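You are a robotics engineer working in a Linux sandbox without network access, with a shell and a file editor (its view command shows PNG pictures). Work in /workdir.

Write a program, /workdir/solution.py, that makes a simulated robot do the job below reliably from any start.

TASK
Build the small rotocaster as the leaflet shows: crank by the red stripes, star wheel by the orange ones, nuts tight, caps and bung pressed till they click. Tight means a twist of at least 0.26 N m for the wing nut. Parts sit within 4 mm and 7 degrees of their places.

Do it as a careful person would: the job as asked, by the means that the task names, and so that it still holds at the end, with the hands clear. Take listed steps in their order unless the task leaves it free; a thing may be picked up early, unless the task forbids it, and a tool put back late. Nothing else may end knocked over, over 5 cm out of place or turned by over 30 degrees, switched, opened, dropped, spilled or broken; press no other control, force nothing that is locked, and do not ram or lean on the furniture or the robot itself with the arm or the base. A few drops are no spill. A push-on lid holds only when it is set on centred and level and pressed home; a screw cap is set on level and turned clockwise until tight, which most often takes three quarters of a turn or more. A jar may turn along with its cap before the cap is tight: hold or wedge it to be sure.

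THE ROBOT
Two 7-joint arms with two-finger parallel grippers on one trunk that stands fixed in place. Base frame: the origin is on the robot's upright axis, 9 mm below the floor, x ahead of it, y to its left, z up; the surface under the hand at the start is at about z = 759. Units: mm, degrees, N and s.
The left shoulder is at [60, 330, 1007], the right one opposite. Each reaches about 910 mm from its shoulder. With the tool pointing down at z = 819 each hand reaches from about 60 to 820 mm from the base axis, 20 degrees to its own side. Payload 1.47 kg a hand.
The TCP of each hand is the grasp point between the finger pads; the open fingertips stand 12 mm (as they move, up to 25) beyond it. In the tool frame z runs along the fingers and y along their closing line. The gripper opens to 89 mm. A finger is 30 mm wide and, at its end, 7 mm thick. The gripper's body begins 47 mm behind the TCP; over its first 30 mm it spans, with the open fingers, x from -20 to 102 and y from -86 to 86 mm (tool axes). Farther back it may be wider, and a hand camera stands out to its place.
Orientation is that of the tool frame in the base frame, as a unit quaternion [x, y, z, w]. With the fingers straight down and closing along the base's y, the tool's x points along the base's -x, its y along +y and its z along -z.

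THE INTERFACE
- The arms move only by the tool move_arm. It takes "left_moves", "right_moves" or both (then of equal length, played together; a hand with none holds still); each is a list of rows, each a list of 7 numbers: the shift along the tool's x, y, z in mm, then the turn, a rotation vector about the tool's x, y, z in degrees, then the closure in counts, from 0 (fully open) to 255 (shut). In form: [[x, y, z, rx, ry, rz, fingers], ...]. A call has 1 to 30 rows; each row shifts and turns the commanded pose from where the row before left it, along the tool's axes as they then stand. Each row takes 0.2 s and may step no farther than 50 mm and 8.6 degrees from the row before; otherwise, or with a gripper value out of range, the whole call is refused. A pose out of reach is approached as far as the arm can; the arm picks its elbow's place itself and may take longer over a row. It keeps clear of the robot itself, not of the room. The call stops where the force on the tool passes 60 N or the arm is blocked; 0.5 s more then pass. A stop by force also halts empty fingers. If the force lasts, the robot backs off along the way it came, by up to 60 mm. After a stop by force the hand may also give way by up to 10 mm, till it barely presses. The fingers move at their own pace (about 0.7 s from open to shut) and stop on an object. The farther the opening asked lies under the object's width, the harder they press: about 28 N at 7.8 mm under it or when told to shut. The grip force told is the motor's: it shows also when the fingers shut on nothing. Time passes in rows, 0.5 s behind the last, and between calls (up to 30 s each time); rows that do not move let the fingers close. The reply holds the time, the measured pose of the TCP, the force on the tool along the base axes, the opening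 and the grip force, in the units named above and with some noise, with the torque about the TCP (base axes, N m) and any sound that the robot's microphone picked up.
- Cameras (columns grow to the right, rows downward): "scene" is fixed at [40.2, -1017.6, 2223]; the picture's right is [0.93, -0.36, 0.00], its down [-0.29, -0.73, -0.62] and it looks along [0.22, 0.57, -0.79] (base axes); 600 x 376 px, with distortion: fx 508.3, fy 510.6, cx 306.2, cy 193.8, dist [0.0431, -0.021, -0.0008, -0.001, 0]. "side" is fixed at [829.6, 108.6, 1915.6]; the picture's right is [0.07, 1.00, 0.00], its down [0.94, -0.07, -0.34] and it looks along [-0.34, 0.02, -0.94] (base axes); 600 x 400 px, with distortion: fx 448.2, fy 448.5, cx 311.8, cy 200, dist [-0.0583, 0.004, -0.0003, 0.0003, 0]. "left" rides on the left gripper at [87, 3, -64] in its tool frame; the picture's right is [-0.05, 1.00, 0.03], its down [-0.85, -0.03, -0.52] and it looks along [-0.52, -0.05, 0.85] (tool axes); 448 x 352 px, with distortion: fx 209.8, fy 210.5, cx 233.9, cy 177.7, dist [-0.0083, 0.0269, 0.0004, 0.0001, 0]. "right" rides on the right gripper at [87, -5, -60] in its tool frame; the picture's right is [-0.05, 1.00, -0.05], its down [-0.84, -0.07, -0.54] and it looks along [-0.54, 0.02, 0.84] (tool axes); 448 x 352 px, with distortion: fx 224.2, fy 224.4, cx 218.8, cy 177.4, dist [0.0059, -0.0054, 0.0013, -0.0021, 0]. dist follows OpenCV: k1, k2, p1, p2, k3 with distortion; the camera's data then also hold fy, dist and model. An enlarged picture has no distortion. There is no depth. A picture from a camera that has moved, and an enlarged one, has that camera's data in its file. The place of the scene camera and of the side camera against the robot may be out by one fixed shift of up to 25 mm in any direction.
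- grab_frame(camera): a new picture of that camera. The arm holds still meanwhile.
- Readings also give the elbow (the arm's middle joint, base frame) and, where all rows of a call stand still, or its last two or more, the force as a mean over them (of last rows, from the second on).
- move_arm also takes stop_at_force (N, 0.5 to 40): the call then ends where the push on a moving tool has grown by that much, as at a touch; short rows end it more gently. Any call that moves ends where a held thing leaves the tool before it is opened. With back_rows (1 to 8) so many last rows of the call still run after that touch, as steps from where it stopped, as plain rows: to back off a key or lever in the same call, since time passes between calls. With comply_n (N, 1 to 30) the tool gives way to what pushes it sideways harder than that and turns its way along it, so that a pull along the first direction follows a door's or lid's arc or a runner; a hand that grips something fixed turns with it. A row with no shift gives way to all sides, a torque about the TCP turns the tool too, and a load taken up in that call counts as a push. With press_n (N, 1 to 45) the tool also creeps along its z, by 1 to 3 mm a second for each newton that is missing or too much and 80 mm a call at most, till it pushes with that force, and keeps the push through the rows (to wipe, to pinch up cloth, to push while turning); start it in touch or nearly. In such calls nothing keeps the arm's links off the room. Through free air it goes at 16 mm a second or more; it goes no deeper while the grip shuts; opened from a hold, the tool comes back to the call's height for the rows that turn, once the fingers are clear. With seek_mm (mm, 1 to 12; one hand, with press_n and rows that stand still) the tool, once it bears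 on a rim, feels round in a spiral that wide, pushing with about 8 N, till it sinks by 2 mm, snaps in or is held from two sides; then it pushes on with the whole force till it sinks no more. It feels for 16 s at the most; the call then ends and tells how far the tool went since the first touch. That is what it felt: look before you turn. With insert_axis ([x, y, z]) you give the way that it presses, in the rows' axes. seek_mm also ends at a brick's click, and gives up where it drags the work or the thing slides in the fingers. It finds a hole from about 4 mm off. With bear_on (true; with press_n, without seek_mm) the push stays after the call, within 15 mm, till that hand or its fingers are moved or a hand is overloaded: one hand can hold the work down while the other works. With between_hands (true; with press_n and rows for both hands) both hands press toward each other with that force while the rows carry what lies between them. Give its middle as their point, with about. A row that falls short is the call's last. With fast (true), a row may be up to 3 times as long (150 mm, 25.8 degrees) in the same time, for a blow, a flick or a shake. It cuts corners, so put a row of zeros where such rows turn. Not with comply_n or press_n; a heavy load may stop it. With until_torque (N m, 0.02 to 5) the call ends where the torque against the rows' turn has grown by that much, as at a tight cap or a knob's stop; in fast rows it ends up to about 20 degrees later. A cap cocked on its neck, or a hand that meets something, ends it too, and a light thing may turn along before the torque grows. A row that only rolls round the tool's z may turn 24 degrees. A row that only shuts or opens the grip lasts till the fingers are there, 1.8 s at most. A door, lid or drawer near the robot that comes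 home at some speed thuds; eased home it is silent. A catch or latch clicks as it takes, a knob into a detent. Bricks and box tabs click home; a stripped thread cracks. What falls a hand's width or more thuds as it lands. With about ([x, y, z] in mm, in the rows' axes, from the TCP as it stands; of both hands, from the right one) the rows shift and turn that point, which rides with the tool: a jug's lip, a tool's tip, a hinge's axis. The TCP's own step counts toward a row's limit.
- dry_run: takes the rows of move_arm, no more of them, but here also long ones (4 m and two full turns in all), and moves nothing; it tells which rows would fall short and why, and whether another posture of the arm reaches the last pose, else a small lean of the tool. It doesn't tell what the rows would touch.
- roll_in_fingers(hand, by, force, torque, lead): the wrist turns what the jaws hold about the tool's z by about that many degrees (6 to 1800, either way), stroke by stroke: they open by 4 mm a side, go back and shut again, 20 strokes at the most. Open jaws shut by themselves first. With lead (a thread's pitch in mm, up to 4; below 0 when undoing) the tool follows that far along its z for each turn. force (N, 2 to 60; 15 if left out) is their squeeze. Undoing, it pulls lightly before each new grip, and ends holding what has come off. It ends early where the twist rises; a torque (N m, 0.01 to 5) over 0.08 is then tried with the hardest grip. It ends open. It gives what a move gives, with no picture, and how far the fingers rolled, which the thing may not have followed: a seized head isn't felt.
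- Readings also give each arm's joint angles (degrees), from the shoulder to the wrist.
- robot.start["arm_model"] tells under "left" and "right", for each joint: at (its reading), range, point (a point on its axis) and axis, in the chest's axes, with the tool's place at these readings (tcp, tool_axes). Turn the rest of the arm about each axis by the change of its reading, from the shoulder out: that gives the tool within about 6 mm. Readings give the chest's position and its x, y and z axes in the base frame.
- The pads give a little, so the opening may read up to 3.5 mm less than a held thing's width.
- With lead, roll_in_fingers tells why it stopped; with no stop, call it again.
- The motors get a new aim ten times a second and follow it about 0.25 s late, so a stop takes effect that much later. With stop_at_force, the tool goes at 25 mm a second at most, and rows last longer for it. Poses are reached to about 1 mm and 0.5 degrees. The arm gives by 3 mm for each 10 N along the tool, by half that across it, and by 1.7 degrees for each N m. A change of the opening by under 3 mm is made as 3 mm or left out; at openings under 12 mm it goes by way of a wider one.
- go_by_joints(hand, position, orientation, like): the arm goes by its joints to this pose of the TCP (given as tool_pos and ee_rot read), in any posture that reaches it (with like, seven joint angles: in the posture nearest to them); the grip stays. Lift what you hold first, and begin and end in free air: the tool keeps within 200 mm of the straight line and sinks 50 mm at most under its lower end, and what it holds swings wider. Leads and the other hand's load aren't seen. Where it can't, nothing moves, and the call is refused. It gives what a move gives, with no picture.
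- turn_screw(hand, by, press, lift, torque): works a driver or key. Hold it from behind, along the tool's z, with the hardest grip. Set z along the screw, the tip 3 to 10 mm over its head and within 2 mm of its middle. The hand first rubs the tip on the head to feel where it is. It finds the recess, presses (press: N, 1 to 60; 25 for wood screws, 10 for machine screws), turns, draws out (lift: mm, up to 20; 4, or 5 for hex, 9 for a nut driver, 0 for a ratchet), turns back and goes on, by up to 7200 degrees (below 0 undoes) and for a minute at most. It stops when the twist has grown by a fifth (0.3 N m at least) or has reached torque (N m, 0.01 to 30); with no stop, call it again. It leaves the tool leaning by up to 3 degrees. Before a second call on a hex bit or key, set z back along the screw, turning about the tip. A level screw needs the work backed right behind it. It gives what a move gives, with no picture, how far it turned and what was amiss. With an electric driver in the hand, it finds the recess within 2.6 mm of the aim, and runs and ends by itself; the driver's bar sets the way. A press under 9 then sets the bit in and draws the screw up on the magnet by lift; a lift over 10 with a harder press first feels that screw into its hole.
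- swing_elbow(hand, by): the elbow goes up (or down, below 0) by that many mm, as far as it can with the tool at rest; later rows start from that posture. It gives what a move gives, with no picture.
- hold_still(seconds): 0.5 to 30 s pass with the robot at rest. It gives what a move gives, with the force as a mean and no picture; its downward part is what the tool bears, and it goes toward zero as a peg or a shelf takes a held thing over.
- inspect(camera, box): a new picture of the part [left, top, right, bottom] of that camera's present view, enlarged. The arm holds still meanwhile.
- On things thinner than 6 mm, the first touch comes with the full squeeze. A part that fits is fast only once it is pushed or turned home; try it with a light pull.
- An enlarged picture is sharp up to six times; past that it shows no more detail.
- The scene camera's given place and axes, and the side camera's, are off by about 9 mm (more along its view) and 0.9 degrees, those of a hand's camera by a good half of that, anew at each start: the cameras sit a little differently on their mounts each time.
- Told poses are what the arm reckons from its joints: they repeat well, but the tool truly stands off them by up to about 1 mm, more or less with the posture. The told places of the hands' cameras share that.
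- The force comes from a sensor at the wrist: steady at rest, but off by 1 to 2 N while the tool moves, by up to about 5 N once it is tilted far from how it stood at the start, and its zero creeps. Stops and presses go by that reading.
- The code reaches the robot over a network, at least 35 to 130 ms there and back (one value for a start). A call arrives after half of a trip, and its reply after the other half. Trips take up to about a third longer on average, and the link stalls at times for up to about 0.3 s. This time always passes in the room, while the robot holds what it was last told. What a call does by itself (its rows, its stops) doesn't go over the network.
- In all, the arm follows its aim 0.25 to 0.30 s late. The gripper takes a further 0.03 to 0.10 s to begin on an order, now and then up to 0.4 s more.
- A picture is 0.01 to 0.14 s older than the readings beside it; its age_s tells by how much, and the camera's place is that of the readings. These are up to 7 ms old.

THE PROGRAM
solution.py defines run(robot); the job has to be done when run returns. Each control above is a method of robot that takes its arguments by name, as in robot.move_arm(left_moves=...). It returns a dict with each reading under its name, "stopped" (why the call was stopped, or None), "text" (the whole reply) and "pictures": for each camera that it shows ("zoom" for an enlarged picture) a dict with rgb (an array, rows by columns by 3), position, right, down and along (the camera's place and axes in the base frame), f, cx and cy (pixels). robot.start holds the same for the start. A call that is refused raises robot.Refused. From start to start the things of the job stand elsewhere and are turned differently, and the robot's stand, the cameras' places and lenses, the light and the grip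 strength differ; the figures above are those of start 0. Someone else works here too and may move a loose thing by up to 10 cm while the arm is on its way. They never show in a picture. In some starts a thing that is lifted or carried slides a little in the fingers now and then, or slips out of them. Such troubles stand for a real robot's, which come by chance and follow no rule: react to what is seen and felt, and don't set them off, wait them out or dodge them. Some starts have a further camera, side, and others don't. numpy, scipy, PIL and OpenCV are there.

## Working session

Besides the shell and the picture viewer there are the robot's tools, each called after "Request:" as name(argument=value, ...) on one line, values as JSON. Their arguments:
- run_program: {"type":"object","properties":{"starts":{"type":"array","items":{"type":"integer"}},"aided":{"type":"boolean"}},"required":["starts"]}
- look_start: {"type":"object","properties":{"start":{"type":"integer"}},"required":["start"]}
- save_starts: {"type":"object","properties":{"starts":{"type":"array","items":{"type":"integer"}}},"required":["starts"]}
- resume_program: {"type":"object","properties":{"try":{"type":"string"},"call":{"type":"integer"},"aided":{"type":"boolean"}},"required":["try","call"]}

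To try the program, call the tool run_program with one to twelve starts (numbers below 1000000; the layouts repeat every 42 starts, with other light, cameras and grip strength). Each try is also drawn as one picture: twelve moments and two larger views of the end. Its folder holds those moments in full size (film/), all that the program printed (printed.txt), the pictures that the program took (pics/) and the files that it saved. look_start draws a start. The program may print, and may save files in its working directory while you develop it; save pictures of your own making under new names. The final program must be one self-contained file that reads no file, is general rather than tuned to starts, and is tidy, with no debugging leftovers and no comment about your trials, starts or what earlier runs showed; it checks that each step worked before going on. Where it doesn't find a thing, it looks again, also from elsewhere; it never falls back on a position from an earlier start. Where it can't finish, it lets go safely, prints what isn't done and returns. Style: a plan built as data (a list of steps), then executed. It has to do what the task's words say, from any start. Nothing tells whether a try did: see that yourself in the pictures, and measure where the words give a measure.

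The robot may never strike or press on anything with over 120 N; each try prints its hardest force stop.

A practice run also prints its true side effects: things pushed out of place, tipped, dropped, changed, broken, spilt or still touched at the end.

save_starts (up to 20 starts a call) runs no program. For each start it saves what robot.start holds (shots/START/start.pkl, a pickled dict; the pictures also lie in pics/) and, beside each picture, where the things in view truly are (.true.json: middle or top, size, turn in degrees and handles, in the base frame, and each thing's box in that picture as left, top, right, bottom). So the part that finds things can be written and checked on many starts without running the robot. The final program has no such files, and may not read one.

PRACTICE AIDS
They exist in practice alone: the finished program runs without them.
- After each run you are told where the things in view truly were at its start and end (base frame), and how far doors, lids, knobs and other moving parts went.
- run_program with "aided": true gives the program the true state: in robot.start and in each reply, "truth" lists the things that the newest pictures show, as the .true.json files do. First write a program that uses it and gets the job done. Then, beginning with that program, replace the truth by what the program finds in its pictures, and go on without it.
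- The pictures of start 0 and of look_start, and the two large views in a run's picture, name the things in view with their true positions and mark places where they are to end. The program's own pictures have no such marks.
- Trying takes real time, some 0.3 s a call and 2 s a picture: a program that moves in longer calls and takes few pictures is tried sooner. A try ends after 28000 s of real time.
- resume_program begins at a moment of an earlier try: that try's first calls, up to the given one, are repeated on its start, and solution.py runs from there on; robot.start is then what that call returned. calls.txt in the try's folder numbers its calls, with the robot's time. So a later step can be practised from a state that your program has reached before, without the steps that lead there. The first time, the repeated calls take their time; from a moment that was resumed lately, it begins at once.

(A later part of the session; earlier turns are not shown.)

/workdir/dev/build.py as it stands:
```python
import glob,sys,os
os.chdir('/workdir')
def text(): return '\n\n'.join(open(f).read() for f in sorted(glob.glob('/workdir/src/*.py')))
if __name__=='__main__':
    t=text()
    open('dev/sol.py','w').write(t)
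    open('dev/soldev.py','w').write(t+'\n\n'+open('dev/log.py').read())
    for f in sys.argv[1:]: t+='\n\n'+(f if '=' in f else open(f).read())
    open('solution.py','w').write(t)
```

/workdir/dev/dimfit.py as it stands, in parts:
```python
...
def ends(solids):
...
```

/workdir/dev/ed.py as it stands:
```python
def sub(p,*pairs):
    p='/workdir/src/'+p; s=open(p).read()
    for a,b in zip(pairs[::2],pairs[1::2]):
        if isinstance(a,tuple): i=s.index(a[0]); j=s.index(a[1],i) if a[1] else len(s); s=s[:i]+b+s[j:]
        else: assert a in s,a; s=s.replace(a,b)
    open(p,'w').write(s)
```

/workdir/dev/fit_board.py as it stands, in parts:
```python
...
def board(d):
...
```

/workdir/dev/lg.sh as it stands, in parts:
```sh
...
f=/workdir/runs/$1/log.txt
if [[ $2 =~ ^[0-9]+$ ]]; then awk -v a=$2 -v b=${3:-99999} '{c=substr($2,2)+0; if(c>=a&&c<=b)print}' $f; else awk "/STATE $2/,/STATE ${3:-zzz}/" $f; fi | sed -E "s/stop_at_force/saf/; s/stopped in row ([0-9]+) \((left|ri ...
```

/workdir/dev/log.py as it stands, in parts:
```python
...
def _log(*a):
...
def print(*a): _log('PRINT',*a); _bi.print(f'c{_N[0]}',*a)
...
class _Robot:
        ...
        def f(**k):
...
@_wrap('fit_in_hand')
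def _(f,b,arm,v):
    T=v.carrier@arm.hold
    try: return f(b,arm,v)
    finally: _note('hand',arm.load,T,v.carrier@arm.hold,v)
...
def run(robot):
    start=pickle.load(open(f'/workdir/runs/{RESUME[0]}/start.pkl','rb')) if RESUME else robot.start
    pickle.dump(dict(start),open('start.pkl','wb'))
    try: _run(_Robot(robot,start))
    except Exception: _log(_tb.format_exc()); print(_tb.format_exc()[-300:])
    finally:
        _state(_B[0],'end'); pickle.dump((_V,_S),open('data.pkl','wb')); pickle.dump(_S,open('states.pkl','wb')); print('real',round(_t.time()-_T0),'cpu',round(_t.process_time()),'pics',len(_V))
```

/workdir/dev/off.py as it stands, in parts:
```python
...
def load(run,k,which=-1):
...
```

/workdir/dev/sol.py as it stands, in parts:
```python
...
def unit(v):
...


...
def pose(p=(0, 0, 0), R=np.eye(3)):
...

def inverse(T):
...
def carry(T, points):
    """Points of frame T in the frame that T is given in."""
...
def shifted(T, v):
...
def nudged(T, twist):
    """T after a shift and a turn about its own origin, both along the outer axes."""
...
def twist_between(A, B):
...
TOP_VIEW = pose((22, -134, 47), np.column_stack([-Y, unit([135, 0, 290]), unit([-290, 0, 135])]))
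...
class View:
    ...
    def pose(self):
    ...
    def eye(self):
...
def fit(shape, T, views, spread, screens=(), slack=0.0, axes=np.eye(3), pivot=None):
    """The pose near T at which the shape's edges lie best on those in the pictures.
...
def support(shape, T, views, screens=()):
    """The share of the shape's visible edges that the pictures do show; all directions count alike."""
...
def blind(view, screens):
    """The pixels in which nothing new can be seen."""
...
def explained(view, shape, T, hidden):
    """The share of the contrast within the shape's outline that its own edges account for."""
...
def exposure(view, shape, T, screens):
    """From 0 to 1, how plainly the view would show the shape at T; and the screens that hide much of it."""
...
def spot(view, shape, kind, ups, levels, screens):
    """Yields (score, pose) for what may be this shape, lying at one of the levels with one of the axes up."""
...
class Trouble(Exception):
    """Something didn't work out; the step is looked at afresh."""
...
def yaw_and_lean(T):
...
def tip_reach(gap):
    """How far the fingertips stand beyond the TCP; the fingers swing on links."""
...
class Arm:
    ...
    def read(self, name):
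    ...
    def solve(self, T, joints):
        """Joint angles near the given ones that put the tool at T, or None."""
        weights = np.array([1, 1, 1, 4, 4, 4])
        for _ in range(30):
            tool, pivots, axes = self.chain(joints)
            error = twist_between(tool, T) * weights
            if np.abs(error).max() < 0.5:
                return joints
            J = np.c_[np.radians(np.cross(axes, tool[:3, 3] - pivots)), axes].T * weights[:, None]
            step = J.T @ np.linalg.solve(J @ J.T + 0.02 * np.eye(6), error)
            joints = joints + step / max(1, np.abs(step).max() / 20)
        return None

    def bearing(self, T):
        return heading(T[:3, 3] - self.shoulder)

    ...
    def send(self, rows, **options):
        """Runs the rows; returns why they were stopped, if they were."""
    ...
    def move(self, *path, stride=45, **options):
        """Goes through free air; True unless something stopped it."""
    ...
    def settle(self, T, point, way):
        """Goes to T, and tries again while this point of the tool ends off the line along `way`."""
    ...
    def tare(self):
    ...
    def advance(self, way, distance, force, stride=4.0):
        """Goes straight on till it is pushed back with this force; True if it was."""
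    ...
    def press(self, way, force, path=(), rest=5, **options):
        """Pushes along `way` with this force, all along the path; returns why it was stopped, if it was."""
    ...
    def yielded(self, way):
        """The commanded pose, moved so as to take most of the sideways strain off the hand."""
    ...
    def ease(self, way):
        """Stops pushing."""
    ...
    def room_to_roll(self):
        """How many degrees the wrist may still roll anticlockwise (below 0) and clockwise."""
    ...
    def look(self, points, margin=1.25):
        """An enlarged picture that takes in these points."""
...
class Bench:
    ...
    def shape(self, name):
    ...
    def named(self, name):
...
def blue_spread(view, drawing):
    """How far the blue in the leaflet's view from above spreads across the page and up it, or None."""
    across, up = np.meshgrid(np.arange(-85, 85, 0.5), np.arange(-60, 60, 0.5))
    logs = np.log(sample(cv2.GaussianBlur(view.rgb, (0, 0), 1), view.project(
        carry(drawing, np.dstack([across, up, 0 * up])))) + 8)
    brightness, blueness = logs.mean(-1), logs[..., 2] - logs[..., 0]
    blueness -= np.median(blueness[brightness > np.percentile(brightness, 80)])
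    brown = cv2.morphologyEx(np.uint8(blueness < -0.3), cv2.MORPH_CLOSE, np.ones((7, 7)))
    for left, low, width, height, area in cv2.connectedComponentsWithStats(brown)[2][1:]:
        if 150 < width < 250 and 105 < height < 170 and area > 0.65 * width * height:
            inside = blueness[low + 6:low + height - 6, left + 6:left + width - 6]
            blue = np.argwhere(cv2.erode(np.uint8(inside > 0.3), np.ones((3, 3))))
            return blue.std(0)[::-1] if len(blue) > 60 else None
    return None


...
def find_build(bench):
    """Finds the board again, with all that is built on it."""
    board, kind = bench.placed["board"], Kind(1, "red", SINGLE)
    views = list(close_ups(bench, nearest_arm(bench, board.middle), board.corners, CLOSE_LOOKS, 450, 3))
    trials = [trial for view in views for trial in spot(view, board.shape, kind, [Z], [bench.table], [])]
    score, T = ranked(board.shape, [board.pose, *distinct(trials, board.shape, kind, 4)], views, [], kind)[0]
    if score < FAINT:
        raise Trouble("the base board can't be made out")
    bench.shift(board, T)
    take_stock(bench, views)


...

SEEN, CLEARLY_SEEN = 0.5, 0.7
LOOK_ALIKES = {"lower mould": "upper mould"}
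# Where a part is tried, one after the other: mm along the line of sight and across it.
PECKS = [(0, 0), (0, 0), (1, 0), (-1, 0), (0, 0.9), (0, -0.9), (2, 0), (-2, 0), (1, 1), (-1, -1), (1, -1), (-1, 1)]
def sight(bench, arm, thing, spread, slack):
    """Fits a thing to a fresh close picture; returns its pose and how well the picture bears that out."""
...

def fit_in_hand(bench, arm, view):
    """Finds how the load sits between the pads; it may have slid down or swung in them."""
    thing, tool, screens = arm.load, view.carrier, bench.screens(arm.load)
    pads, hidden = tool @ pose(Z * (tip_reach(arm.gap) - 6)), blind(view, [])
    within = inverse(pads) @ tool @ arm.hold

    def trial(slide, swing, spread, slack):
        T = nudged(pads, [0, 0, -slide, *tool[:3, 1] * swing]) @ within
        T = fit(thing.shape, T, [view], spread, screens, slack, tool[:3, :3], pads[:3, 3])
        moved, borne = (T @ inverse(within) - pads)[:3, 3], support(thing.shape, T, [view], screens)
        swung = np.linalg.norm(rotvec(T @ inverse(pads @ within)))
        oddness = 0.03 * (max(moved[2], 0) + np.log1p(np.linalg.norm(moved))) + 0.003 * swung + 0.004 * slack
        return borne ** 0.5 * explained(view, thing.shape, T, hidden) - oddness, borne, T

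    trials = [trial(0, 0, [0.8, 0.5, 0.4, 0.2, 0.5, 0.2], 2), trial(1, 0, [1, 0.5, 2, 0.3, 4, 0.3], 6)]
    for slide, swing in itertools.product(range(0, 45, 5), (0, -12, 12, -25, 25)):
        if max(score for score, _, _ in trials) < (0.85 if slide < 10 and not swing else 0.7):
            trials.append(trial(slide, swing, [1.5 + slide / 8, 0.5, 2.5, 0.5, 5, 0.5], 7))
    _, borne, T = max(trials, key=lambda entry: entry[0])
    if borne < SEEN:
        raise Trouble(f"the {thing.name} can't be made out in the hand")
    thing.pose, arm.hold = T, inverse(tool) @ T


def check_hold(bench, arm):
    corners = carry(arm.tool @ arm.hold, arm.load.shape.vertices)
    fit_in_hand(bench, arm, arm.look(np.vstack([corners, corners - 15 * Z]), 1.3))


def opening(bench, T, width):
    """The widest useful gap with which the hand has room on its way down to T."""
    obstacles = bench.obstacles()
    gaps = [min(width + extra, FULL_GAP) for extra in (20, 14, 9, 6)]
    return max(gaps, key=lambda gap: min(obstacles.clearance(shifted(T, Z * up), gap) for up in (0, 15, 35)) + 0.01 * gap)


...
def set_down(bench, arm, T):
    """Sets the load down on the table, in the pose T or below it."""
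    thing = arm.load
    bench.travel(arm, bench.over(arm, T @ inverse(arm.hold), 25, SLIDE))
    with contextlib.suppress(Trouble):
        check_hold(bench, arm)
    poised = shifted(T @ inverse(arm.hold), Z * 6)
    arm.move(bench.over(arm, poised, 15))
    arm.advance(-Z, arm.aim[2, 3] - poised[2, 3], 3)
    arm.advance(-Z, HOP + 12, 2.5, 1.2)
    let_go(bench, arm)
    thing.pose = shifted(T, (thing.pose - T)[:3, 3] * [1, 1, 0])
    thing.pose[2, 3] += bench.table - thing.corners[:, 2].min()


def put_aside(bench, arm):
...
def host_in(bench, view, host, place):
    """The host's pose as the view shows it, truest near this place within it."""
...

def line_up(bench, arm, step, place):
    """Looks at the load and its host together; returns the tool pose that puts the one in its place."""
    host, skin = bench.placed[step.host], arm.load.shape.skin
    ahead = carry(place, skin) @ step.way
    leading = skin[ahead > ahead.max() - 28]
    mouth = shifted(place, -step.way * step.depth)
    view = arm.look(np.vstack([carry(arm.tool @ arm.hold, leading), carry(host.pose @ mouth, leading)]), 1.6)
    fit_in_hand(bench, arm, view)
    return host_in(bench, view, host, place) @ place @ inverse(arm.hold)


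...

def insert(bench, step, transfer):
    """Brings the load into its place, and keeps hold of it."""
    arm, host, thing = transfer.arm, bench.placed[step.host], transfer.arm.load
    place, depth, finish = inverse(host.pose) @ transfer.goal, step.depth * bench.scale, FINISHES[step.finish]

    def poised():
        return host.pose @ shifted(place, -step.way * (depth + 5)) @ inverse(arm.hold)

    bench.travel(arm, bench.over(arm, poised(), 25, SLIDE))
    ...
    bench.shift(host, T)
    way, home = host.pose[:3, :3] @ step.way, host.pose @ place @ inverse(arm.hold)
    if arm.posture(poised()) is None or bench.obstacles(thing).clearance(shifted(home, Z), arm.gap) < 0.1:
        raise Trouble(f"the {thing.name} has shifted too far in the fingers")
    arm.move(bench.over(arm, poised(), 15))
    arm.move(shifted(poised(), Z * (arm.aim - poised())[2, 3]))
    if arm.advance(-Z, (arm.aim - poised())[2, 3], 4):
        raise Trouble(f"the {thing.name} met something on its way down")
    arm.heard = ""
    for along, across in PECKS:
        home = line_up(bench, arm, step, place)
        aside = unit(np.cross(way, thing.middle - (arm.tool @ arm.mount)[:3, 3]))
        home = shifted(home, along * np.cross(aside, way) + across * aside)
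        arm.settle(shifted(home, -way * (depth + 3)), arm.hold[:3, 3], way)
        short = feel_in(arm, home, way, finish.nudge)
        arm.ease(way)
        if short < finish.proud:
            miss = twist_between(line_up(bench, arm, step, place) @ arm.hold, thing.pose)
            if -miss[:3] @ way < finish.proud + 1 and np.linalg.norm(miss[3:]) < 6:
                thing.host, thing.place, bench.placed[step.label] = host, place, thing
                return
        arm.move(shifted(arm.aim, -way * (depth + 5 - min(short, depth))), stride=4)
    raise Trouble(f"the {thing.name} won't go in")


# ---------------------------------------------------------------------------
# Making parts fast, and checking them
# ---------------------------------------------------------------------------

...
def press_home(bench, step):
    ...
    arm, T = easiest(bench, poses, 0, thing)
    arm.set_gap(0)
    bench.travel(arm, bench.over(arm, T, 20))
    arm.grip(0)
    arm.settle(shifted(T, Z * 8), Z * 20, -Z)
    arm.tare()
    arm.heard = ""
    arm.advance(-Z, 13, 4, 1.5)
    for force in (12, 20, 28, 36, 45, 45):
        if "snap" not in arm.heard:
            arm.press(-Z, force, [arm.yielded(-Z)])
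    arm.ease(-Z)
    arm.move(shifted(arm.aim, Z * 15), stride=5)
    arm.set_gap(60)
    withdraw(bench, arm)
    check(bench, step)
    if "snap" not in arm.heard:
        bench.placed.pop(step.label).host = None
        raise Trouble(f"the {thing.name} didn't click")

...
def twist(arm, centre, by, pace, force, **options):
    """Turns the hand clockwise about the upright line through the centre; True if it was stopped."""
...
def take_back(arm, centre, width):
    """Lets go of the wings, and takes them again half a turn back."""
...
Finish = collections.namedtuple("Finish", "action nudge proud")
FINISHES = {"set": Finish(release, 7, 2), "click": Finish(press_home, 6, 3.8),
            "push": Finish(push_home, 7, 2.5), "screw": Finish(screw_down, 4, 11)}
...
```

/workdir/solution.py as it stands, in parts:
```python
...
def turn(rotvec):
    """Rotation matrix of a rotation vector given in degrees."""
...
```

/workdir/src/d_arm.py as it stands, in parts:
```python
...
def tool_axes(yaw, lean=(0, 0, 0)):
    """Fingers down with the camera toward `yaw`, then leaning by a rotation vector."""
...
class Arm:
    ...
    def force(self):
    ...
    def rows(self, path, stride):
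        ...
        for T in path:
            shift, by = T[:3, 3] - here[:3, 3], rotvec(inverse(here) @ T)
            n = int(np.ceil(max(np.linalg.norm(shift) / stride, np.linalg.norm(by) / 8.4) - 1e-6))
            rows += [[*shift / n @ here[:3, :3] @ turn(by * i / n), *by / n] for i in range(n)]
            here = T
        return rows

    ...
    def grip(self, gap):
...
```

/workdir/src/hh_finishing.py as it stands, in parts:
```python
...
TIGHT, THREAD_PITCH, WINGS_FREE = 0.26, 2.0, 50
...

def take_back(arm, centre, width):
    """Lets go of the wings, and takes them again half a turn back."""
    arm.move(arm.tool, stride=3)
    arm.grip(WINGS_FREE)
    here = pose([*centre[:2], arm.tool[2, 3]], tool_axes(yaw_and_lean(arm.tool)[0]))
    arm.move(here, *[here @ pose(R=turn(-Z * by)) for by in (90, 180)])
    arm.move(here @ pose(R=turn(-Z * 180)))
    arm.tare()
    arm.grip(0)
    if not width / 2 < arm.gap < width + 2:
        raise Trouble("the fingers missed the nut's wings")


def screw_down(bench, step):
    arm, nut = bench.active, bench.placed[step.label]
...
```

View /tmp/s.png

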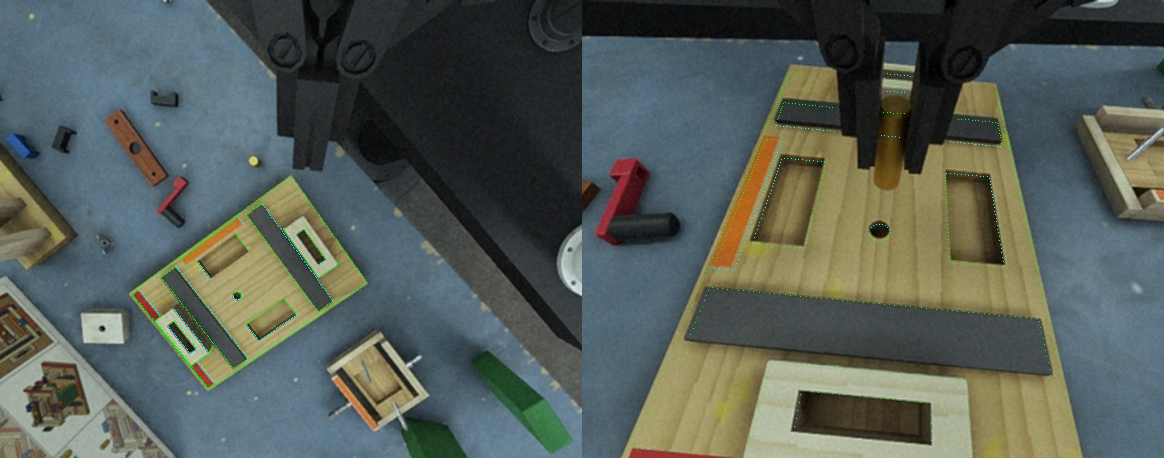

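```bash
cd /workdir/dev && cat > tmp.py <<'E'
from ed import sub
sub('f_survey.py',
'''    trials = [trial for view in views for trial in spot(view, board.shape, kind, [Z], [bench.table], [])]''',
'''    trials = [trial for view in views for trial in spot(view, board.shape, kind, [Z], [board.corners[:, 2].min()], [])]''',
('    blueness -= np.median(blueness[brightness','    return None\n\n\ndef read_leaflet'),'''    paper = brightness > np.percentile(brightness, 75)
    brightness, blueness = brightness - np.median(brightness[paper]), blueness - np.median(blueness[paper])
    inked = cv2.morphologyEx(np.uint8(brightness < -0.35), cv2.MORPH_OPEN, np.ones((11, 11)))
    for left, low, width, height, area in cv2.connectedComponentsWithStats(inked)[2][1:]:
        if 150 < width < 270 and 105 < height < 170 and area > 0.7 * width * height:
            inside = cv2.blur(blueness, (5, 5))[low + 4:low + height - 4, left + 4:left + width - 20]
            blue = np.argwhere(inside > max(0.15, 0.4 * inside.max()))
            return blue.std(0)[::-1] if len(blue) > 60 else None
''')
sub('h_handling.py',('def fit_in_hand','def opening'),'''def fit_in_hand(bench, arm, view, starts=()):
    """Finds how the load sits between the pads; False if it can't be made out.

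    Where it no longer sits as it did, the starts, each a (slide down, swing) pair, are tried as well.
    """
    thing, tool, screens = arm.load, view.carrier, bench.screens(arm.load)
    pads = tool @ pose(Z * (tip_reach(arm.gap) - 6))
    within = inverse(pads) @ tool @ arm.hold
    plain, in_front = exposure(view, thing.shape, pads @ within, screens)
    hidden = blind(view, in_front)

    def trial(slide, swing, spread, slack):
        T = nudged(pads, [0, 0, -slide, *tool[:3, 1] * swing]) @ within
        T = fit(thing.shape, T, [view], spread, screens, slack, tool[:3, :3], pads[:3, 3])
        moved, borne = twist_between(pads, T @ inverse(within)), support(thing.shape, T, [view], screens)
        oddness = (0.03 * (max(moved[2], 0) + np.log1p(np.linalg.norm(moved[:3]))) + 0.003 * np.linalg.norm(moved[3:])
                   + 0.004 * slack + 0.3 * max(plain - exposure(view, thing.shape, T, screens)[0], 0))
        return (borne ** 0.5 * explained(view, thing.shape, T, hidden) - oddness if borne > SEEN else -1), T

    trials = [trial(0, 0, [0.8, 0.5, 0.4, 0.2, 0.5, 0.2], 2)]
    for slide, swing in starts:
        if max(score for score, _ in trials) < (0.85 if slide < 10 and not swing else 0.7):
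            trials.append(trial(slide, swing, [1.2 + slide / 8, 0.5, 2.5, 0.4, 4.5, 0.4], 6.5))
    score, T = max(trials, key=lambda entry: entry[0])
    if score > 0:
        thing.pose, arm.hold = T, inverse(tool) @ T
    return score > 0


def check_hold(bench, arm):
    corners = carry(arm.tool @ arm.hold, arm.load.shape.vertices)
    view = arm.look(np.vstack([corners, corners - 15 * Z]), 1.3)
    return fit_in_hand(bench, arm, view, itertools.product(range(0, 45, 5), (0, -12, 12, -25, 25)))


''',
'''    with contextlib.suppress(Trouble):
        check_hold(bench, arm)
''','''    sure = check_hold(bench, arm)
''',
'''    thing.pose[2, 3] += bench.table - thing.corners[:, 2].min()
''','''    thing.pose[2, 3] += bench.table - thing.corners[:, 2].min()
    thing.astray = not sure
''',
('def line_up','def insert'),'''def line_up(bench, arm, step, place, starts):
    """Looks at the load and its host together; returns the tool pose that puts the one in its place."""
    host, skin = bench.placed[step.host], arm.load.shape.skin
    ahead = carry(place, skin) @ step.way
    leading = skin[ahead > ahead.max() - 28]
    mouth = carry(host.pose @ shifted(place, -step.way * step.depth), leading)
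    around = mouth.mean(0) + 25 * np.vstack([np.eye(3), -np.eye(3)])
    view = arm.look(np.vstack([carry(arm.tool @ arm.hold, leading), mouth, around]), 1.5)
    if not fit_in_hand(bench, arm, view, starts) and starts:
        raise Trouble(f"the {arm.load.name} has shifted in the fingers")
    return host_in(bench, view, host, place) @ place @ inverse(arm.hold)


def feel_in(arm, home, way, force):
    """Eases the load along `way` toward the tool pose `home`; returns how far short of that it ends."""
    def short():
        return (home - arm.tool)[:3, 3] @ way

    before = np.inf
    for _ in range(8):
        touched = arm.advance(way, max(short(), -1) + 3, 3, 1.5)
        before = min(before, short())
        if touched or way[2] > -0.5:
            arm.press(way, force)
            if before - short() < 0.6 or short() < 0.5:
                break
        elif short() < -OVERSHOOT:
            break
        arm.ease(way)
    return short()


''',
'''    check_hold(bench, arm)
    T, score = sight(bench, arm, host''','''    if not check_hold(bench, arm):
        raise Trouble(f"the {thing.name} can't be made out in the hand")
    T, score = sight(bench, arm, host''',
('    arm.heard = ""\n    for along',None),'''    arm.heard = ""
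    arm.tare()
    for along, across in PECKS:
        home = line_up(bench, arm, step, place, [(0, 0), (5, 0)])
        aside = unit(np.cross(way, thing.middle - (arm.tool @ arm.mount)[:3, 3]))
        home = shifted(home, along * np.cross(aside, way) + across * aside)
        arm.settle(shifted(home, -way * (depth + 3)), arm.hold[:3, 3], way)
        short = feel_in(arm, home, way, finish.nudge)
        if short < -OVERSHOOT:
            break
        arm.ease(way)
        if short < finish.proud:
            miss = twist_between(line_up(bench, arm, step, place, []) @ arm.hold, thing.pose)
            if -miss[:3] @ way < finish.proud + 1.5:
                thing.host, thing.place, bench.placed[step.label] = host, place, thing
                return
        arm.move(shifted(arm.aim, -way * (depth + 5 - min(short, depth))), stride=4)
    bench.doubted = True
    raise Trouble(f"the {thing.name} won't go in")
''','SEEN, CLEARLY_SEEN = 0.5, 0.7\n','SEEN, CLEARLY_SEEN = 0.5, 0.7\nOVERSHOOT = 8  # a part that goes this far beyond its place has missed it\n')
sub('hh_finishing.py','''    for force in (12, 20, 28, 36, 45, 45):
        if "snap" not in arm.heard:
            arm.press(-Z, force, [arm.yielded(-Z)])
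''','''    for force, rock in [(12, 0), (20, 0), (28, 0), (36, 0), (45, 0), (45, 1.5), (45, 3)]:
        if "snap" not in arm.heard:
            arm.press(-Z, force, [shifted(arm.yielded(-Z), rock * aside) for aside in (X, Y, -X, -Y, 0 * Z)])
''')
s=open('log.py').read()
s=s.replace("""def _(f,b,arm,v):
    T=v.carrier@arm.hold
    try: return f(b,arm,v)""","""def _(f,b,arm,v,*a):
    T=v.carrier@arm.hold
    try: return f(b,arm,v,*a)""")
open('log.py','w').write(s)
E
python3 tmp.py; cat > x3.py <<'E'
def screw_down(b, step):
    arm, nut = b.active, b.placed[step.label]
    centre, width, arm.load = (arm.tool @ arm.hold)[:3, 3], arm.gap, None
    bottom = arm.tool[2, 3] - centre[2] + (nut.host.pose @ nut.place)[2, 3]
    def say(tag): _log(tag,'left',arm.tool[2,3]-bottom,'yaw',yaw_and_lean(arm.tool)[0],'F',arm.force,'M',arm.read('moment'),'g',arm.gap,arm.read('grasp_force'))
    def pic(): arm.look(centre+25*np.vstack([np.eye(3),-np.eye(3)]))
    def pull():
        for up in (2,2,2,-6):
            arm.send([[*(Z*up/2)@arm.aim[:3,:3],0,0,0]]*2+[[0]*6]*2); say(' X pull')
    say(' X start'); pull()
    for k in range(14):
        if arm.room_to_roll()[1]<60:
            take_back(arm, centre, width); say(' X regrip'); pic()
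        st=twist(arm, centre, min(90,arm.room_to_roll()[1]), 3.3, 5, until_torque=0.1); say(' X turn')
        if k==0: pull()
        if st: break
    pic()
    for k in range(30):
        twist(arm, centre, 3, 1, 5); say(' X step')
        if abs(arm.read('moment')[2])>1.2 or arm.gap>8: break
    pic()
    raise RuntimeError('done')
FINISHES['screw']=Finish(screw_down,4,11)
E
cd ..; python3 dev/build.py dev/log.py dev/x3.py "RESUME=('018_start0',840)"; cd dev; cat > tmp.py <<'E'
from off import *
import sol
for k in (0,1,3):
    b,V=load(18,k); dr=b.named('leaflet')[0].pose@TOP_VIEW
    n=[int(l.split()[2][1:-1]) for l in open(f'/workdir/runs/018_start{k}/log.txt') if ']  blue ' in l]
    print(k,*[sol.blue_spread(V[i-1],dr) for i in n])
E
python3 tmp.py
```

```text
0 [78.9   6.09] [78.38  5.98] [78.51  6.14]
1 [ 5.57 47.63] [ 5.92 47.86] [ 6.26 47.67] [ 6.49 47.79] [ 5.61 49.12] [ 5.86 49.23]
3 [ 6.33 50.72]
```

Request:
resume_program(try="018_start0", call=840)

```text
start 0: the program ran to its end; ended at 1646 s after 96 calls; force stops 0; side effects: rc nut1 is still touched; picture: runs/019_start0/film.png
truly, at the start (base frame, mm): caster base board middle [487.0, 142.0, 779.0], turned -163.0 degrees; upright middle [715.0, -181.0, 833.0], turned 174.0 degrees; frame rest middle [454.0, 519.0, 815.0], turned 126.0 degrees; upright middle [709.0, -237.0, 833.0], turned 174.0 degrees; frame rest middle [395.0, 604.0, 815.0], turned -104.0 degrees; striker peg middle [780.0, -297.0, 781.0], turned -173.0 degrees; outer frame middle [644.0, 541.0, 772.0], turned 58.0 degrees; inner frame middle [340.0, 314.0, 791.0], turned -84.0 degrees; star wheel middle [648.0, -293.0, 779.0], turned 78.0 degrees; crank middle [611.0, -45.0, 768.0], turned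 119.0 degrees; lower mould half middle [496.0, -390.0, 772.0], turned -109.0 degrees; upper mould half middle [368.0, -430.0, 770.0], turned 12.0 degrees; clamp batten middle [496.0, -263.0, 764.0], turned 114.0 degrees; blue bearing cap middle [560.0, -330.0, 769.0], turned -82.0 degrees; blue bearing cap middle [602.0, -143.0, 766.0], turned 155.0 degrees; black bearing cap middle [647.0, -409.0, 766.0], turned -29.0 degrees
truly, at the end (base frame, mm): caster base board middle [487.0, 142.0, 779.0], turned -163.0 degrees; upright middle [603.0, 177.0, 834.0], turned -73.0 degrees; frame rest middle [469.0, 203.0, 823.0], turned -163.0 degrees; upright middle [371.0, 107.0, 834.0], turned -73.0 degrees; frame rest middle [505.0, 81.0, 823.0], turned 17.0 degrees; striker peg middle [467.0, 136.0, 788.0], turned 109.0 degrees; outer frame middle [479.0, 140.0, 891.0], turned -163.0 degrees; inner frame middle [486.0, 152.0, 910.0], turned -163.0 degrees; star wheel middle [462.0, 231.0, 895.0], turned -163.0 degrees; crank middle [330.0, 121.0, 893.0], turned -163.0 degrees; lower mould half middle [488.0, 143.0, 896.0], turned -163.0 degrees; upper mould half middle [488.0, 143.0, 915.0], turned 17.0 degrees; clamp batten middle [488.0, 143.0, 930.0], turned 17.0 degrees; blue bearing cap middle [371.0, 107.0, 902.0], turned 107.0 degrees; blue bearing cap middle [604.0, 177.0, 902.0], turned 106.0 degrees; black bearing cap middle [509.0, 73.0, 902.0], turned -166.0 degrees
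c936 n f(b,step)
                                           ~^^^^^^^^
  File "solution.py", line 2161, in carry_out
    FINISHES[step.finish].action(bench, step)
    ~~~~~~~~~~~~~~~~~~~~~~~~~~~~^^^^^^^^^^^^^
  File "solution.py", line 2345, in screw_down
    raise RuntimeError('done')
RuntimeError: done

c936 real 1438 cpu 1 pics 9
```

```bash
cd /workdir; grep " X \|heard\|stopped" runs/019_start0/log.txt | sed -E 's/^\[[0-9]+s //; s/ +/ /g; s/ p[0-9]+\]//' | cut -c1-150
```

```text
c840 X start left 5.93 yaw 16.8 F [-0.1 0.1 0.2] M [ 0.06 -0.13 0.02] g 3.1 25.5
c841 X pull left 7.23 yaw 16.8 F [-0.1 0.6 -0.3] M [ 0.06 -0.04 0.02] g 3.1 25.3
c842 X pull left 9.63 yaw 16.8 F [0. 0.4 0. ] M [ 0.02 -0.02 0.02] g 3.1 25.0
c843 X pull left 11.33 yaw 16.8 F [-0.1 0.3 -0.2] M [ 0.04 -0.04 0.02] g 3.1 25.2
c844 X pull left 5.73 yaw 16.8 F [-0.3 0.1 1.7] M [ 0.04 -0.08 0.03] g 3.1 25.0
c845 X turn left 5.43 yaw -73.17 F [-0.9 -0.7 5. ] M [0.03 0. 0.05] g 3.1 25.5
c846 X pull left 5.43 yaw -73.17 F [-0.3 0.2 2.7] M [ 0.02 -0.04 0.05] g 3.1 24.8
c847 X pull left 5.53 yaw -73.17 F [ 0.2 0.6 -1.6] M [ 0.04 -0.01 0.06] g 3.1 25.6
c848 X pull left 7.73 yaw -73.17 F [ 0.4 0.4 -2.8] M [0.02 0.03 0.02] g 3.1 25.5
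c849 X pull left 5.53 yaw -73.17 F [-0.8 -0.3 2.8] M [ 0. -0.01 0.03] g 3.1 25.1
c854 X regrip left 6.93 yaw 106.83 F [-0.5 -0.1 -0.5] M [ 0.03 -0.03 0.02] g 3.1 25.4
c856 X turn left 6.53 yaw 17.14 F [ 0.2 -1.7 5.5] M [ 0.04 -0.06 0.05] g 3.1 25.2
c857 X turn left 6.33 yaw -72.91 F [ 0. -1. 3.8] M [ 0.02 -0.04 0.06] g 3.1 25.0
c862 X regrip left 3.43 yaw 107.15 F [ 0. -0.3 0.1] M [ 0.07 -0.03 0.05] g 3.1 25.5
c864 X turn left 3.03 yaw 17.61 F [ 0. -2.1 5.4] M [ 0.03 -0.06 0.06] g 3.1 25.0
c865 X turn left 2.63 yaw -72.43 F [-1. -1.7 5.3] M [ 0. -0.03 0.06] g 3.1 24.9
c870 X regrip left 2.63 yaw 108.23 F [-0.7 -0.4 2.4] M [ 0.11 -0.05 0.03] g 3.1 24.9
c872 X turn left 2.53 yaw 18.42 F [-1.5 -1.5 6.2] M [-0.01 0.05 0.05] g 3.1 25.1
c873 X turn left 2.23 yaw -71.77 F [-1.9 -1.8 6. ] M [-0.04 0. 0.05] g 3.1 25.6
c878 X regrip left 2.73 yaw 108.96 F [-0.3 -0.1 2.6] M [ 0.08 -0.03 0.02] g 3.1 25.7
c880 X turn left 2.43 yaw 19.0 F [-0.7 -0.7 5.2] M [0.01 0.07 0.04] g 3.1 25.3
c881 X turn left 2.03 yaw -71.04 F [-0.6 0.3 4.5] M [ 0.02 -0.05 0.05] g 3.1 25.8
c886 X regrip left 2.03 yaw 109.22 F [-0.4 -0.5 3. ] M [ 0.12 -0.05 0.02] g 3.1 25.3
c888 X turn left 1.73 yaw 19.7 F [-0.7 -1.3 5. ] M [ 0.06 -0.01 0.05] g 3.1 25.4
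c889 X turn left 1.23 yaw -70.05 F [-0.6 0.4 4.1] M [ 0.05 -0.05 0.05] g 3.1 25.2
c894 X regrip left 1.63 yaw 110.78 F [-0.9 -0.3 2.6] M [ 0.11 -0.06 0.05] g 3.1 25.5
c896 X turn left 1.23 yaw 20.73 F [0.6 1.1 3.7] M [0.07 0.03 0.05] g 3.1 25.5
c897 X turn left 0.83 yaw -68.9 F [-0.1 0.2 5.1] M [ 0.09 -0.1 0.04] g 3.1 25.5
c902 X regrip left 1.13 yaw 111.35 F [ 0. -0.1 2.5] M [ 0.15 -0.07 0.02] g 3.1 25.4
c904 X turn left 1.03 yaw 21.43 F [-1.1 -1.4 5.4] M [0.04 0.02 0.05] g 3.1 25.3
c906 X step left 1.03 yaw 18.42 F [-0.5 -1.1 4.2] M [0.05 0. 0.04] g 3.1 24.5
c907 X step left 0.93 yaw 15.4 F [-0.8 -1.2 4.4] M [0.04 0. 0.05] g 3.1 25.1
c908 X step left 1.03 yaw 12.29 F [-1.4 -1.1 5.7] M [ 0.07 -0.09 0.05] g 3.1 25.5
c909 X step left 0.93 yaw 9.18 F [-1.3 -1.3 5.5] M [0.06 0.03 0.05] g 3.1 25.1
c910 X step left 0.93 yaw 6.42 F [-0.4 0.1 5. ] M [ 0.09 -0.02 0.05] g 3.1 25.2
c911 X step left 0.93 yaw 3.32 F [-0.9 -1.2 4.3] M [0.04 0.01 0.05] g 3.1 25.3
c912 X step left 0.93 yaw 0.23 F [-0.5 0.1 5.1] M [0.12 0. 0.05] g 3.1 25.4
c913 X step left 0.83 yaw -2.75 F [-0.2 1.1 3.9] M [ 0.08 -0.03 0.05] g 3.1 25.0
c914 X step left 0.83 yaw -5.62 F [-0.3 0.1 5.1] M [ 0.08 -0.01 0.04] g 3.1 24.9
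c915 X step left 0.83 yaw -8.6 F [-0.6 -1.1 5.3] M [ 0.09 -0.01 0.04] g 3.1 25.5
c916 X step left 0.83 yaw -11.82 F [-0.1 0.3 4.8] M [ 0.14 -0.04 0.05] g 3.1 25.4
c917 X step left 0.83 yaw -14.93 F [-0.6 -0.6 4.3] M [ 0.14 -0.03 0.05] g 3.1 25.2
c918 X step left 0.73 yaw -17.49 F [-0.7 -1.1 5.5] M [0.1 0.03 0.05] g 3.1 25.4
c919 X step left 0.73 yaw -20.85 F [-0.3 0.4 5. ] M [ 0.06 -0.02 0.04] g 3.1 25.3
c920 X step left 0.73 yaw -23.65 F [-0.5 0.5 5. ] M [ 0.12 -0.04 0.05] g 3.1 25.8
c921 X step left 0.73 yaw -26.71 F [-0.3 0.2 5. ] M [ 0.09 -0.02 0.05] g 3.1 24.7
c922 X step left 0.63 yaw -29.55 F [0. 0.1 5.2] M [ 0.1 -0.03 0.05] g 3.1 25.1
c923 X step left 0.63 yaw -32.52 F [0.1 0.8 3.6] M [ 0.15 -0.04 0.06] g 3.1 25.1
c924 X step left 0.63 yaw -35.89 F [-1.8 -1.4 5.9] M [ 0.05 -0.04 0.04] g 3.1 25.5
c925 X step left 0.63 yaw -38.68 F [-0.1 0.5 5.1] M [ 0.08 -0.03 0.05] g 3.1 25.9
c926 X step left 0.63 yaw -41.58 F [-0.1 0.3 4.9] M [ 0.01 -0.16 0.04] g 3.1 25.2
c927 X step left 0.63 yaw -44.56 F [0.3 0.9 3.7] M [ 0.05 -0.16 0.05] g 3.1 25.3
c928 X step left 0.53 yaw -47.65 F [-0.4 0.9 5.1] M [ 0.07 -0.05 0.05] g 3.1 25.3
c929 X step left 0.53 yaw -50.82 F [-1.6 -1.1 5.6] M [0.17 0.02 0.05] g 3.1 24.9
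c930 X step left 0.53 yaw -53.59 F [-0.5 0.3 5.3] M [ 0.08 -0.11 0.05] g 3.1 25.6
c931 X step left 0.33 yaw -56.82 F [0. 0.5 5.1] M [ 0.03 -0.09 0.05] g 3.1 25.5
c932 X step left 0.33 yaw -59.33 F [-0.2 0.3 5.5] M [ 0.05 -0.07 0.04] g 3.1 25.1
c933 X step left 0.33 yaw -62.93 F [-1. -0.7 4.2] M [ 0.16 -0.02 0.04] g 3.1 25.3
c934 X step left 0.33 yaw -65.6 F [-1. -1.2 5.7] M [ 0.07 -0.03 0.05] g 3.1 25.2
c935 X step left 0.33 yaw -68.49 F [-0.3 0.3 5.2] M [ 0.2 -0.04 0.04] g 3.1 24.8
```

```bash
cd /workdir/dev && cat > tmp.py <<'E'
from ed import sub
sub('hh_finishing.py',('def take_back','def screw_down'),'''def take_back(arm, centre, width):
    """Lets go of the wings, and takes them again half a turn back."""
    here = pose([*centre[:2], arm.tool[2, 3]], tool_axes(yaw_and_lean(arm.tool)[0]))
    arm.move(arm.tool, stride=3)
    arm.grip(WINGS_FREE)
    arm.move(*[shifted(here, Z) @ pose(R=turn(-Z * by)) for by in (0, 90, 180)])
    arm.move(here @ pose(R=turn(-Z * 180)))
    arm.tare()
    arm.grip(0)
    if not width / 2 < arm.gap < width + 2:
        raise Trouble("the fingers missed the nut's wings")


''')
sub('d_arm.py','''            n = int(np.ceil(max(np.linalg.norm(shift) / stride, np.linalg.norm(by) / 8.4) - 1e-6))
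''','''            n = int(np.ceil(max(np.linalg.norm(shift) / stride, np.linalg.norm(by) / 8.4) - 1e-6))
            if np.abs([*shift, *by[:2]]).max() < 1e-6:
                shift, by, n = 0 * shift, by * Z, int(np.ceil(abs(by[2]) / 23))
''')
E
python3 tmp.py; cat > x3.py <<'E'
def screw_down(b, step):
    arm, nut = b.active, b.placed[step.label]
    centre, width, arm.load = (arm.tool @ arm.hold)[:3, 3], arm.gap, None
    bottom = arm.tool[2, 3] - centre[2] + (nut.host.pose @ nut.place)[2, 3]
    def say(tag): _log(tag,arm.tool[2,3]-bottom,round(yaw_and_lean(arm.tool)[0],1),arm.force.round(1),arm.read('moment')[2],arm.gap)
    for k in range(14):
        st=twist(arm, centre, arm.room_to_roll()[1], 8 if arm.tool[2,3]-bottom>1.5 else 3, 4, until_torque=0.1); say(' X turn')
        if st: break
        take_back(arm, centre, width); say(' X regrip')
    for k in range(22):
        twist(arm, centre, 2 if k<12 else 5, 1, 4); say(' X step')
        if abs(arm.read('moment')[2])>1.5 or arm.gap>12: break
    raise RuntimeError('done')
FINISHES['screw']=Finish(screw_down,4,11)
E
cd ..; python3 dev/build.py dev/log.py dev/x3.py "RESUME=('018_start0',840)"; sed -i 's/print(_tb.format_exc()\[-300:\])/print(_tb.format_exc()[-120:])/' dev/log.py solution.py
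```

```text
(no output)
```

Request:
resume_program(try="018_start0", call=840)

```text
start 0: the program ran to its end; ended at 1697 s after 113 calls; force stops 0; side effects: rc nut1 is still touched; picture: runs/020_start0/film.png
truly, at the start (base frame, mm): caster base board middle [487.0, 142.0, 779.0], turned -163.0 degrees; upright middle [715.0, -181.0, 833.0], turned 174.0 degrees; frame rest middle [454.0, 519.0, 815.0], turned 126.0 degrees; upright middle [709.0, -237.0, 833.0], turned 174.0 degrees; frame rest middle [395.0, 604.0, 815.0], turned -104.0 degrees; striker peg middle [780.0, -297.0, 781.0], turned -173.0 degrees; outer frame middle [644.0, 541.0, 772.0], turned 58.0 degrees; inner frame middle [340.0, 314.0, 791.0], turned -84.0 degrees; star wheel middle [648.0, -293.0, 779.0], turned 78.0 degrees; crank middle [611.0, -45.0, 768.0], turned 119.0 degrees; lower mould half middle [496.0, -390.0, 772.0], turned -109.0 degrees; upper mould half middle [368.0, -430.0, 770.0], turned 12.0 degrees; clamp batten middle [496.0, -263.0, 764.0], turned 114.0 degrees; blue bearing cap middle [560.0, -330.0, 769.0], turned -82.0 degrees; blue bearing cap middle [602.0, -143.0, 766.0], turned 155.0 degrees; black bearing cap middle [647.0, -409.0, 766.0], turned -29.0 degrees
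truly, at the end (base frame, mm): caster base board middle [487.0, 142.0, 779.0], turned -163.0 degrees; upright middle [604.0, 177.0, 834.0], turned -73.0 degrees; frame rest middle [469.0, 203.0, 823.0], turned -163.0 degrees; upright middle [371.0, 107.0, 834.0], turned -73.0 degrees; frame rest middle [506.0, 81.0, 823.0], turned 17.0 degrees; striker peg middle [467.0, 136.0, 788.0], turned 109.0 degrees; outer frame middle [480.0, 140.0, 892.0], turned -163.0 degrees; inner frame middle [486.0, 153.0, 911.0], turned -164.0 degrees; star wheel middle [463.0, 232.0, 895.0], turned -164.0 degrees; crank middle [330.0, 121.0, 893.0], turned -164.0 degrees; lower mould half middle [489.0, 144.0, 897.0], turned -163.0 degrees; upper mould half middle [489.0, 144.0, 915.0], turned 17.0 degrees; clamp batten middle [488.0, 143.0, 935.0], turned 17.0 degrees; blue bearing cap middle [372.0, 107.0, 902.0], turned 107.0 degrees; blue bearing cap middle [604.0, 177.0, 902.0], turned 106.0 degrees; black bearing cap middle [510.0, 73.0, 902.0], turned -166.0 degrees
c953 ~~~~~~~~~^^^^^^^^^^^^^
  File "solution.py", line 2338, in screw_down
    raise RuntimeError('done')
RuntimeError: done

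c953 real 612 cpu 1 pics 0
```

```bash
cd /workdir; grep " X \|heard\|stopped" runs/020_start0/log.txt | sed -E 's/^\[[0-9]+s //; s/ +/ /g; s/ p[0-9]+\]//' | cut -c1-250
```

```text
c841 X turn 5.43 -97.9 [-0.8 -0.3 2.8] 0.05 3.1
c846 X regrip 4.83 81.9 [ 0. -0.3 0.1] 0.0 3.1
c847 X turn 4.43 -94.9 [-0.6 -0.9 4.3] 0.05 3.1
c852 X regrip 4.03 85.1 [-0.2 0.1 -0.1] 0.03 3.1
c853 X turn 3.43 -95.4 [-0.9 -1.2 4.5] 0.05 3.1
c858 X regrip 3.03 84.3 [ 0.3 -0.1 1. ] 0.02 3.1
c859 X turn 2.53 -96.5 [-0.6 -1. 3.3] 0.06 3.1
c864 X regrip 2.63 83.4 [-0.3 0. 2.1] 0.0 3.1
c865 X turn 2.13 -97.4 [-1.1 -0.8 3.9] 0.06 3.1
c870 X regrip 2.23 82.7 [-0.7 0.4 0.4] 0.05 3.1
c871 X turn 1.73 -99.2 [-0.9 0.1 3.9] 0.06 3.1
c876 X regrip 1.93 80.9 [-0.2 0.3 2.1] 0.03 3.1
c877 X turn 1.43 -99.4 [-0.1 -0.8 3.8] 0.06 3.1
c882 X regrip 0.93 80.6 [-0.1 -0.1 -0.1] 0.04 3.1
c885 X turn 0.63 -100.1 [-0.7 0.4 3.6] 0.05 3.1
c890 X regrip 0.63 80.0 [-1.9 0.3 2.2] 0.06 3.1
c893 X turn 0.03 -100.6 [0.2 1.3 3.4] 0.06 3.1
c898 X regrip 0.53 79.3 [-0.7 0. 2. ] 0.03 3.1
c901 X turn 0.03 -100.6 [-0.6 -0.3 3.6] 0.04 3.1
c906 X regrip -0.37 79.4 [ 0.1 -0.1 0.1] 0.0 3.1
c909 X turn -0.77 -101.1 [-0.8 0. 4.8] 0.05 3.1
c914 X regrip -0.57 78.8 [-0.6 0. 2.2] 0.05 3.1
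c917 X turn -1.27 -101.0 [-1.6 -0.7 5. ] 0.05 3.1
c922 X regrip -1.27 79.3 [ 0. -0.2 -0.1] 0.02 3.1
c925 X turn -1.87 -101.0 [-1.5 -2.1 4.3] 0.11 3.1
c930 X regrip -1.67 79.1 [-0.5 0.2 0.5] 0.03 3.1
c931 move r {'press_n': 4.0, 'until_torque': 0.1} -> stopped in row 18 (right hand): the torque grew by the amount asked; the commanded pose is now the measured on [443.8 129.5 967.8] F [-0.8 -0.9 0.4] M [ 0.14 -0.07 -0.01] g 3.1
c931 X turn -1.77 28.7 [-0.3 -0.4 0.4] -0.01 3.1
c932 X step -1.87 27.0 [-1.1 -1.6 4.4] 0.08 3.1
c933 X step -1.87 25.2 [-0.4 -1.2 3.1] 0.07 3.1
c934 X step -1.87 23.2 [-0.5 -2. 4.2] 0.07 3.1
c935 X step -1.87 21.0 [-0.4 -1.3 3.2] 0.08 3.1
c936 X step -1.87 18.9 [-0.4 -0.9 3.1] 0.07 3.1
c937 X step -1.87 16.8 [-0.8 -0.9 3.3] 0.07 3.1
c938 X step -1.87 15.2 [-1. -0.9 3.2] 0.06 3.1
c939 X step -1.97 12.9 [-1. -1.6 4.4] 0.06 3.1
c940 X step -1.97 10.9 [-0.6 -1.8 4.5] 0.05 3.1
c941 X step -1.97 9.2 [-0.6 -1.6 4.6] 0.05 3.1
c942 X step -1.97 7.0 [-1.1 -1.7 4.5] 0.05 3.1
c943 X step -1.97 4.9 [-1.2 -1.7 4.4] 0.05 3.1
c944 X step -1.97 0.1 [-0.8 -1.7 4.6] 0.06 3.1
c945 X step -2.07 -5.0 [-0.2 0.4 4.3] 0.04 3.1
c946 X step -2.07 -10.2 [0.4 0.2 4.5] 0.06 3.1
c947 X step -2.07 -14.9 [0.4 0.7 3.1] 0.06 3.1
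c948 X step -2.07 -20.1 [0.1 0.7 4.5] 0.06 3.1
c949 X step -2.07 -24.7 [0.4 0.3 3.1] 0.05 3.1
c950 X step -2.17 -29.7 [0.3 0.8 3.2] 0.06 3.1
c951 X step -2.17 -35.2 [-0.1 0.3 4.3] 0.02 3.1
c952 X step -2.37 -40.2 [0.3 0.2 4.6] 0.06 3.1
c953 X step -2.37 -45.0 [0.3 0.6 2.9] 0.03 3.1
```

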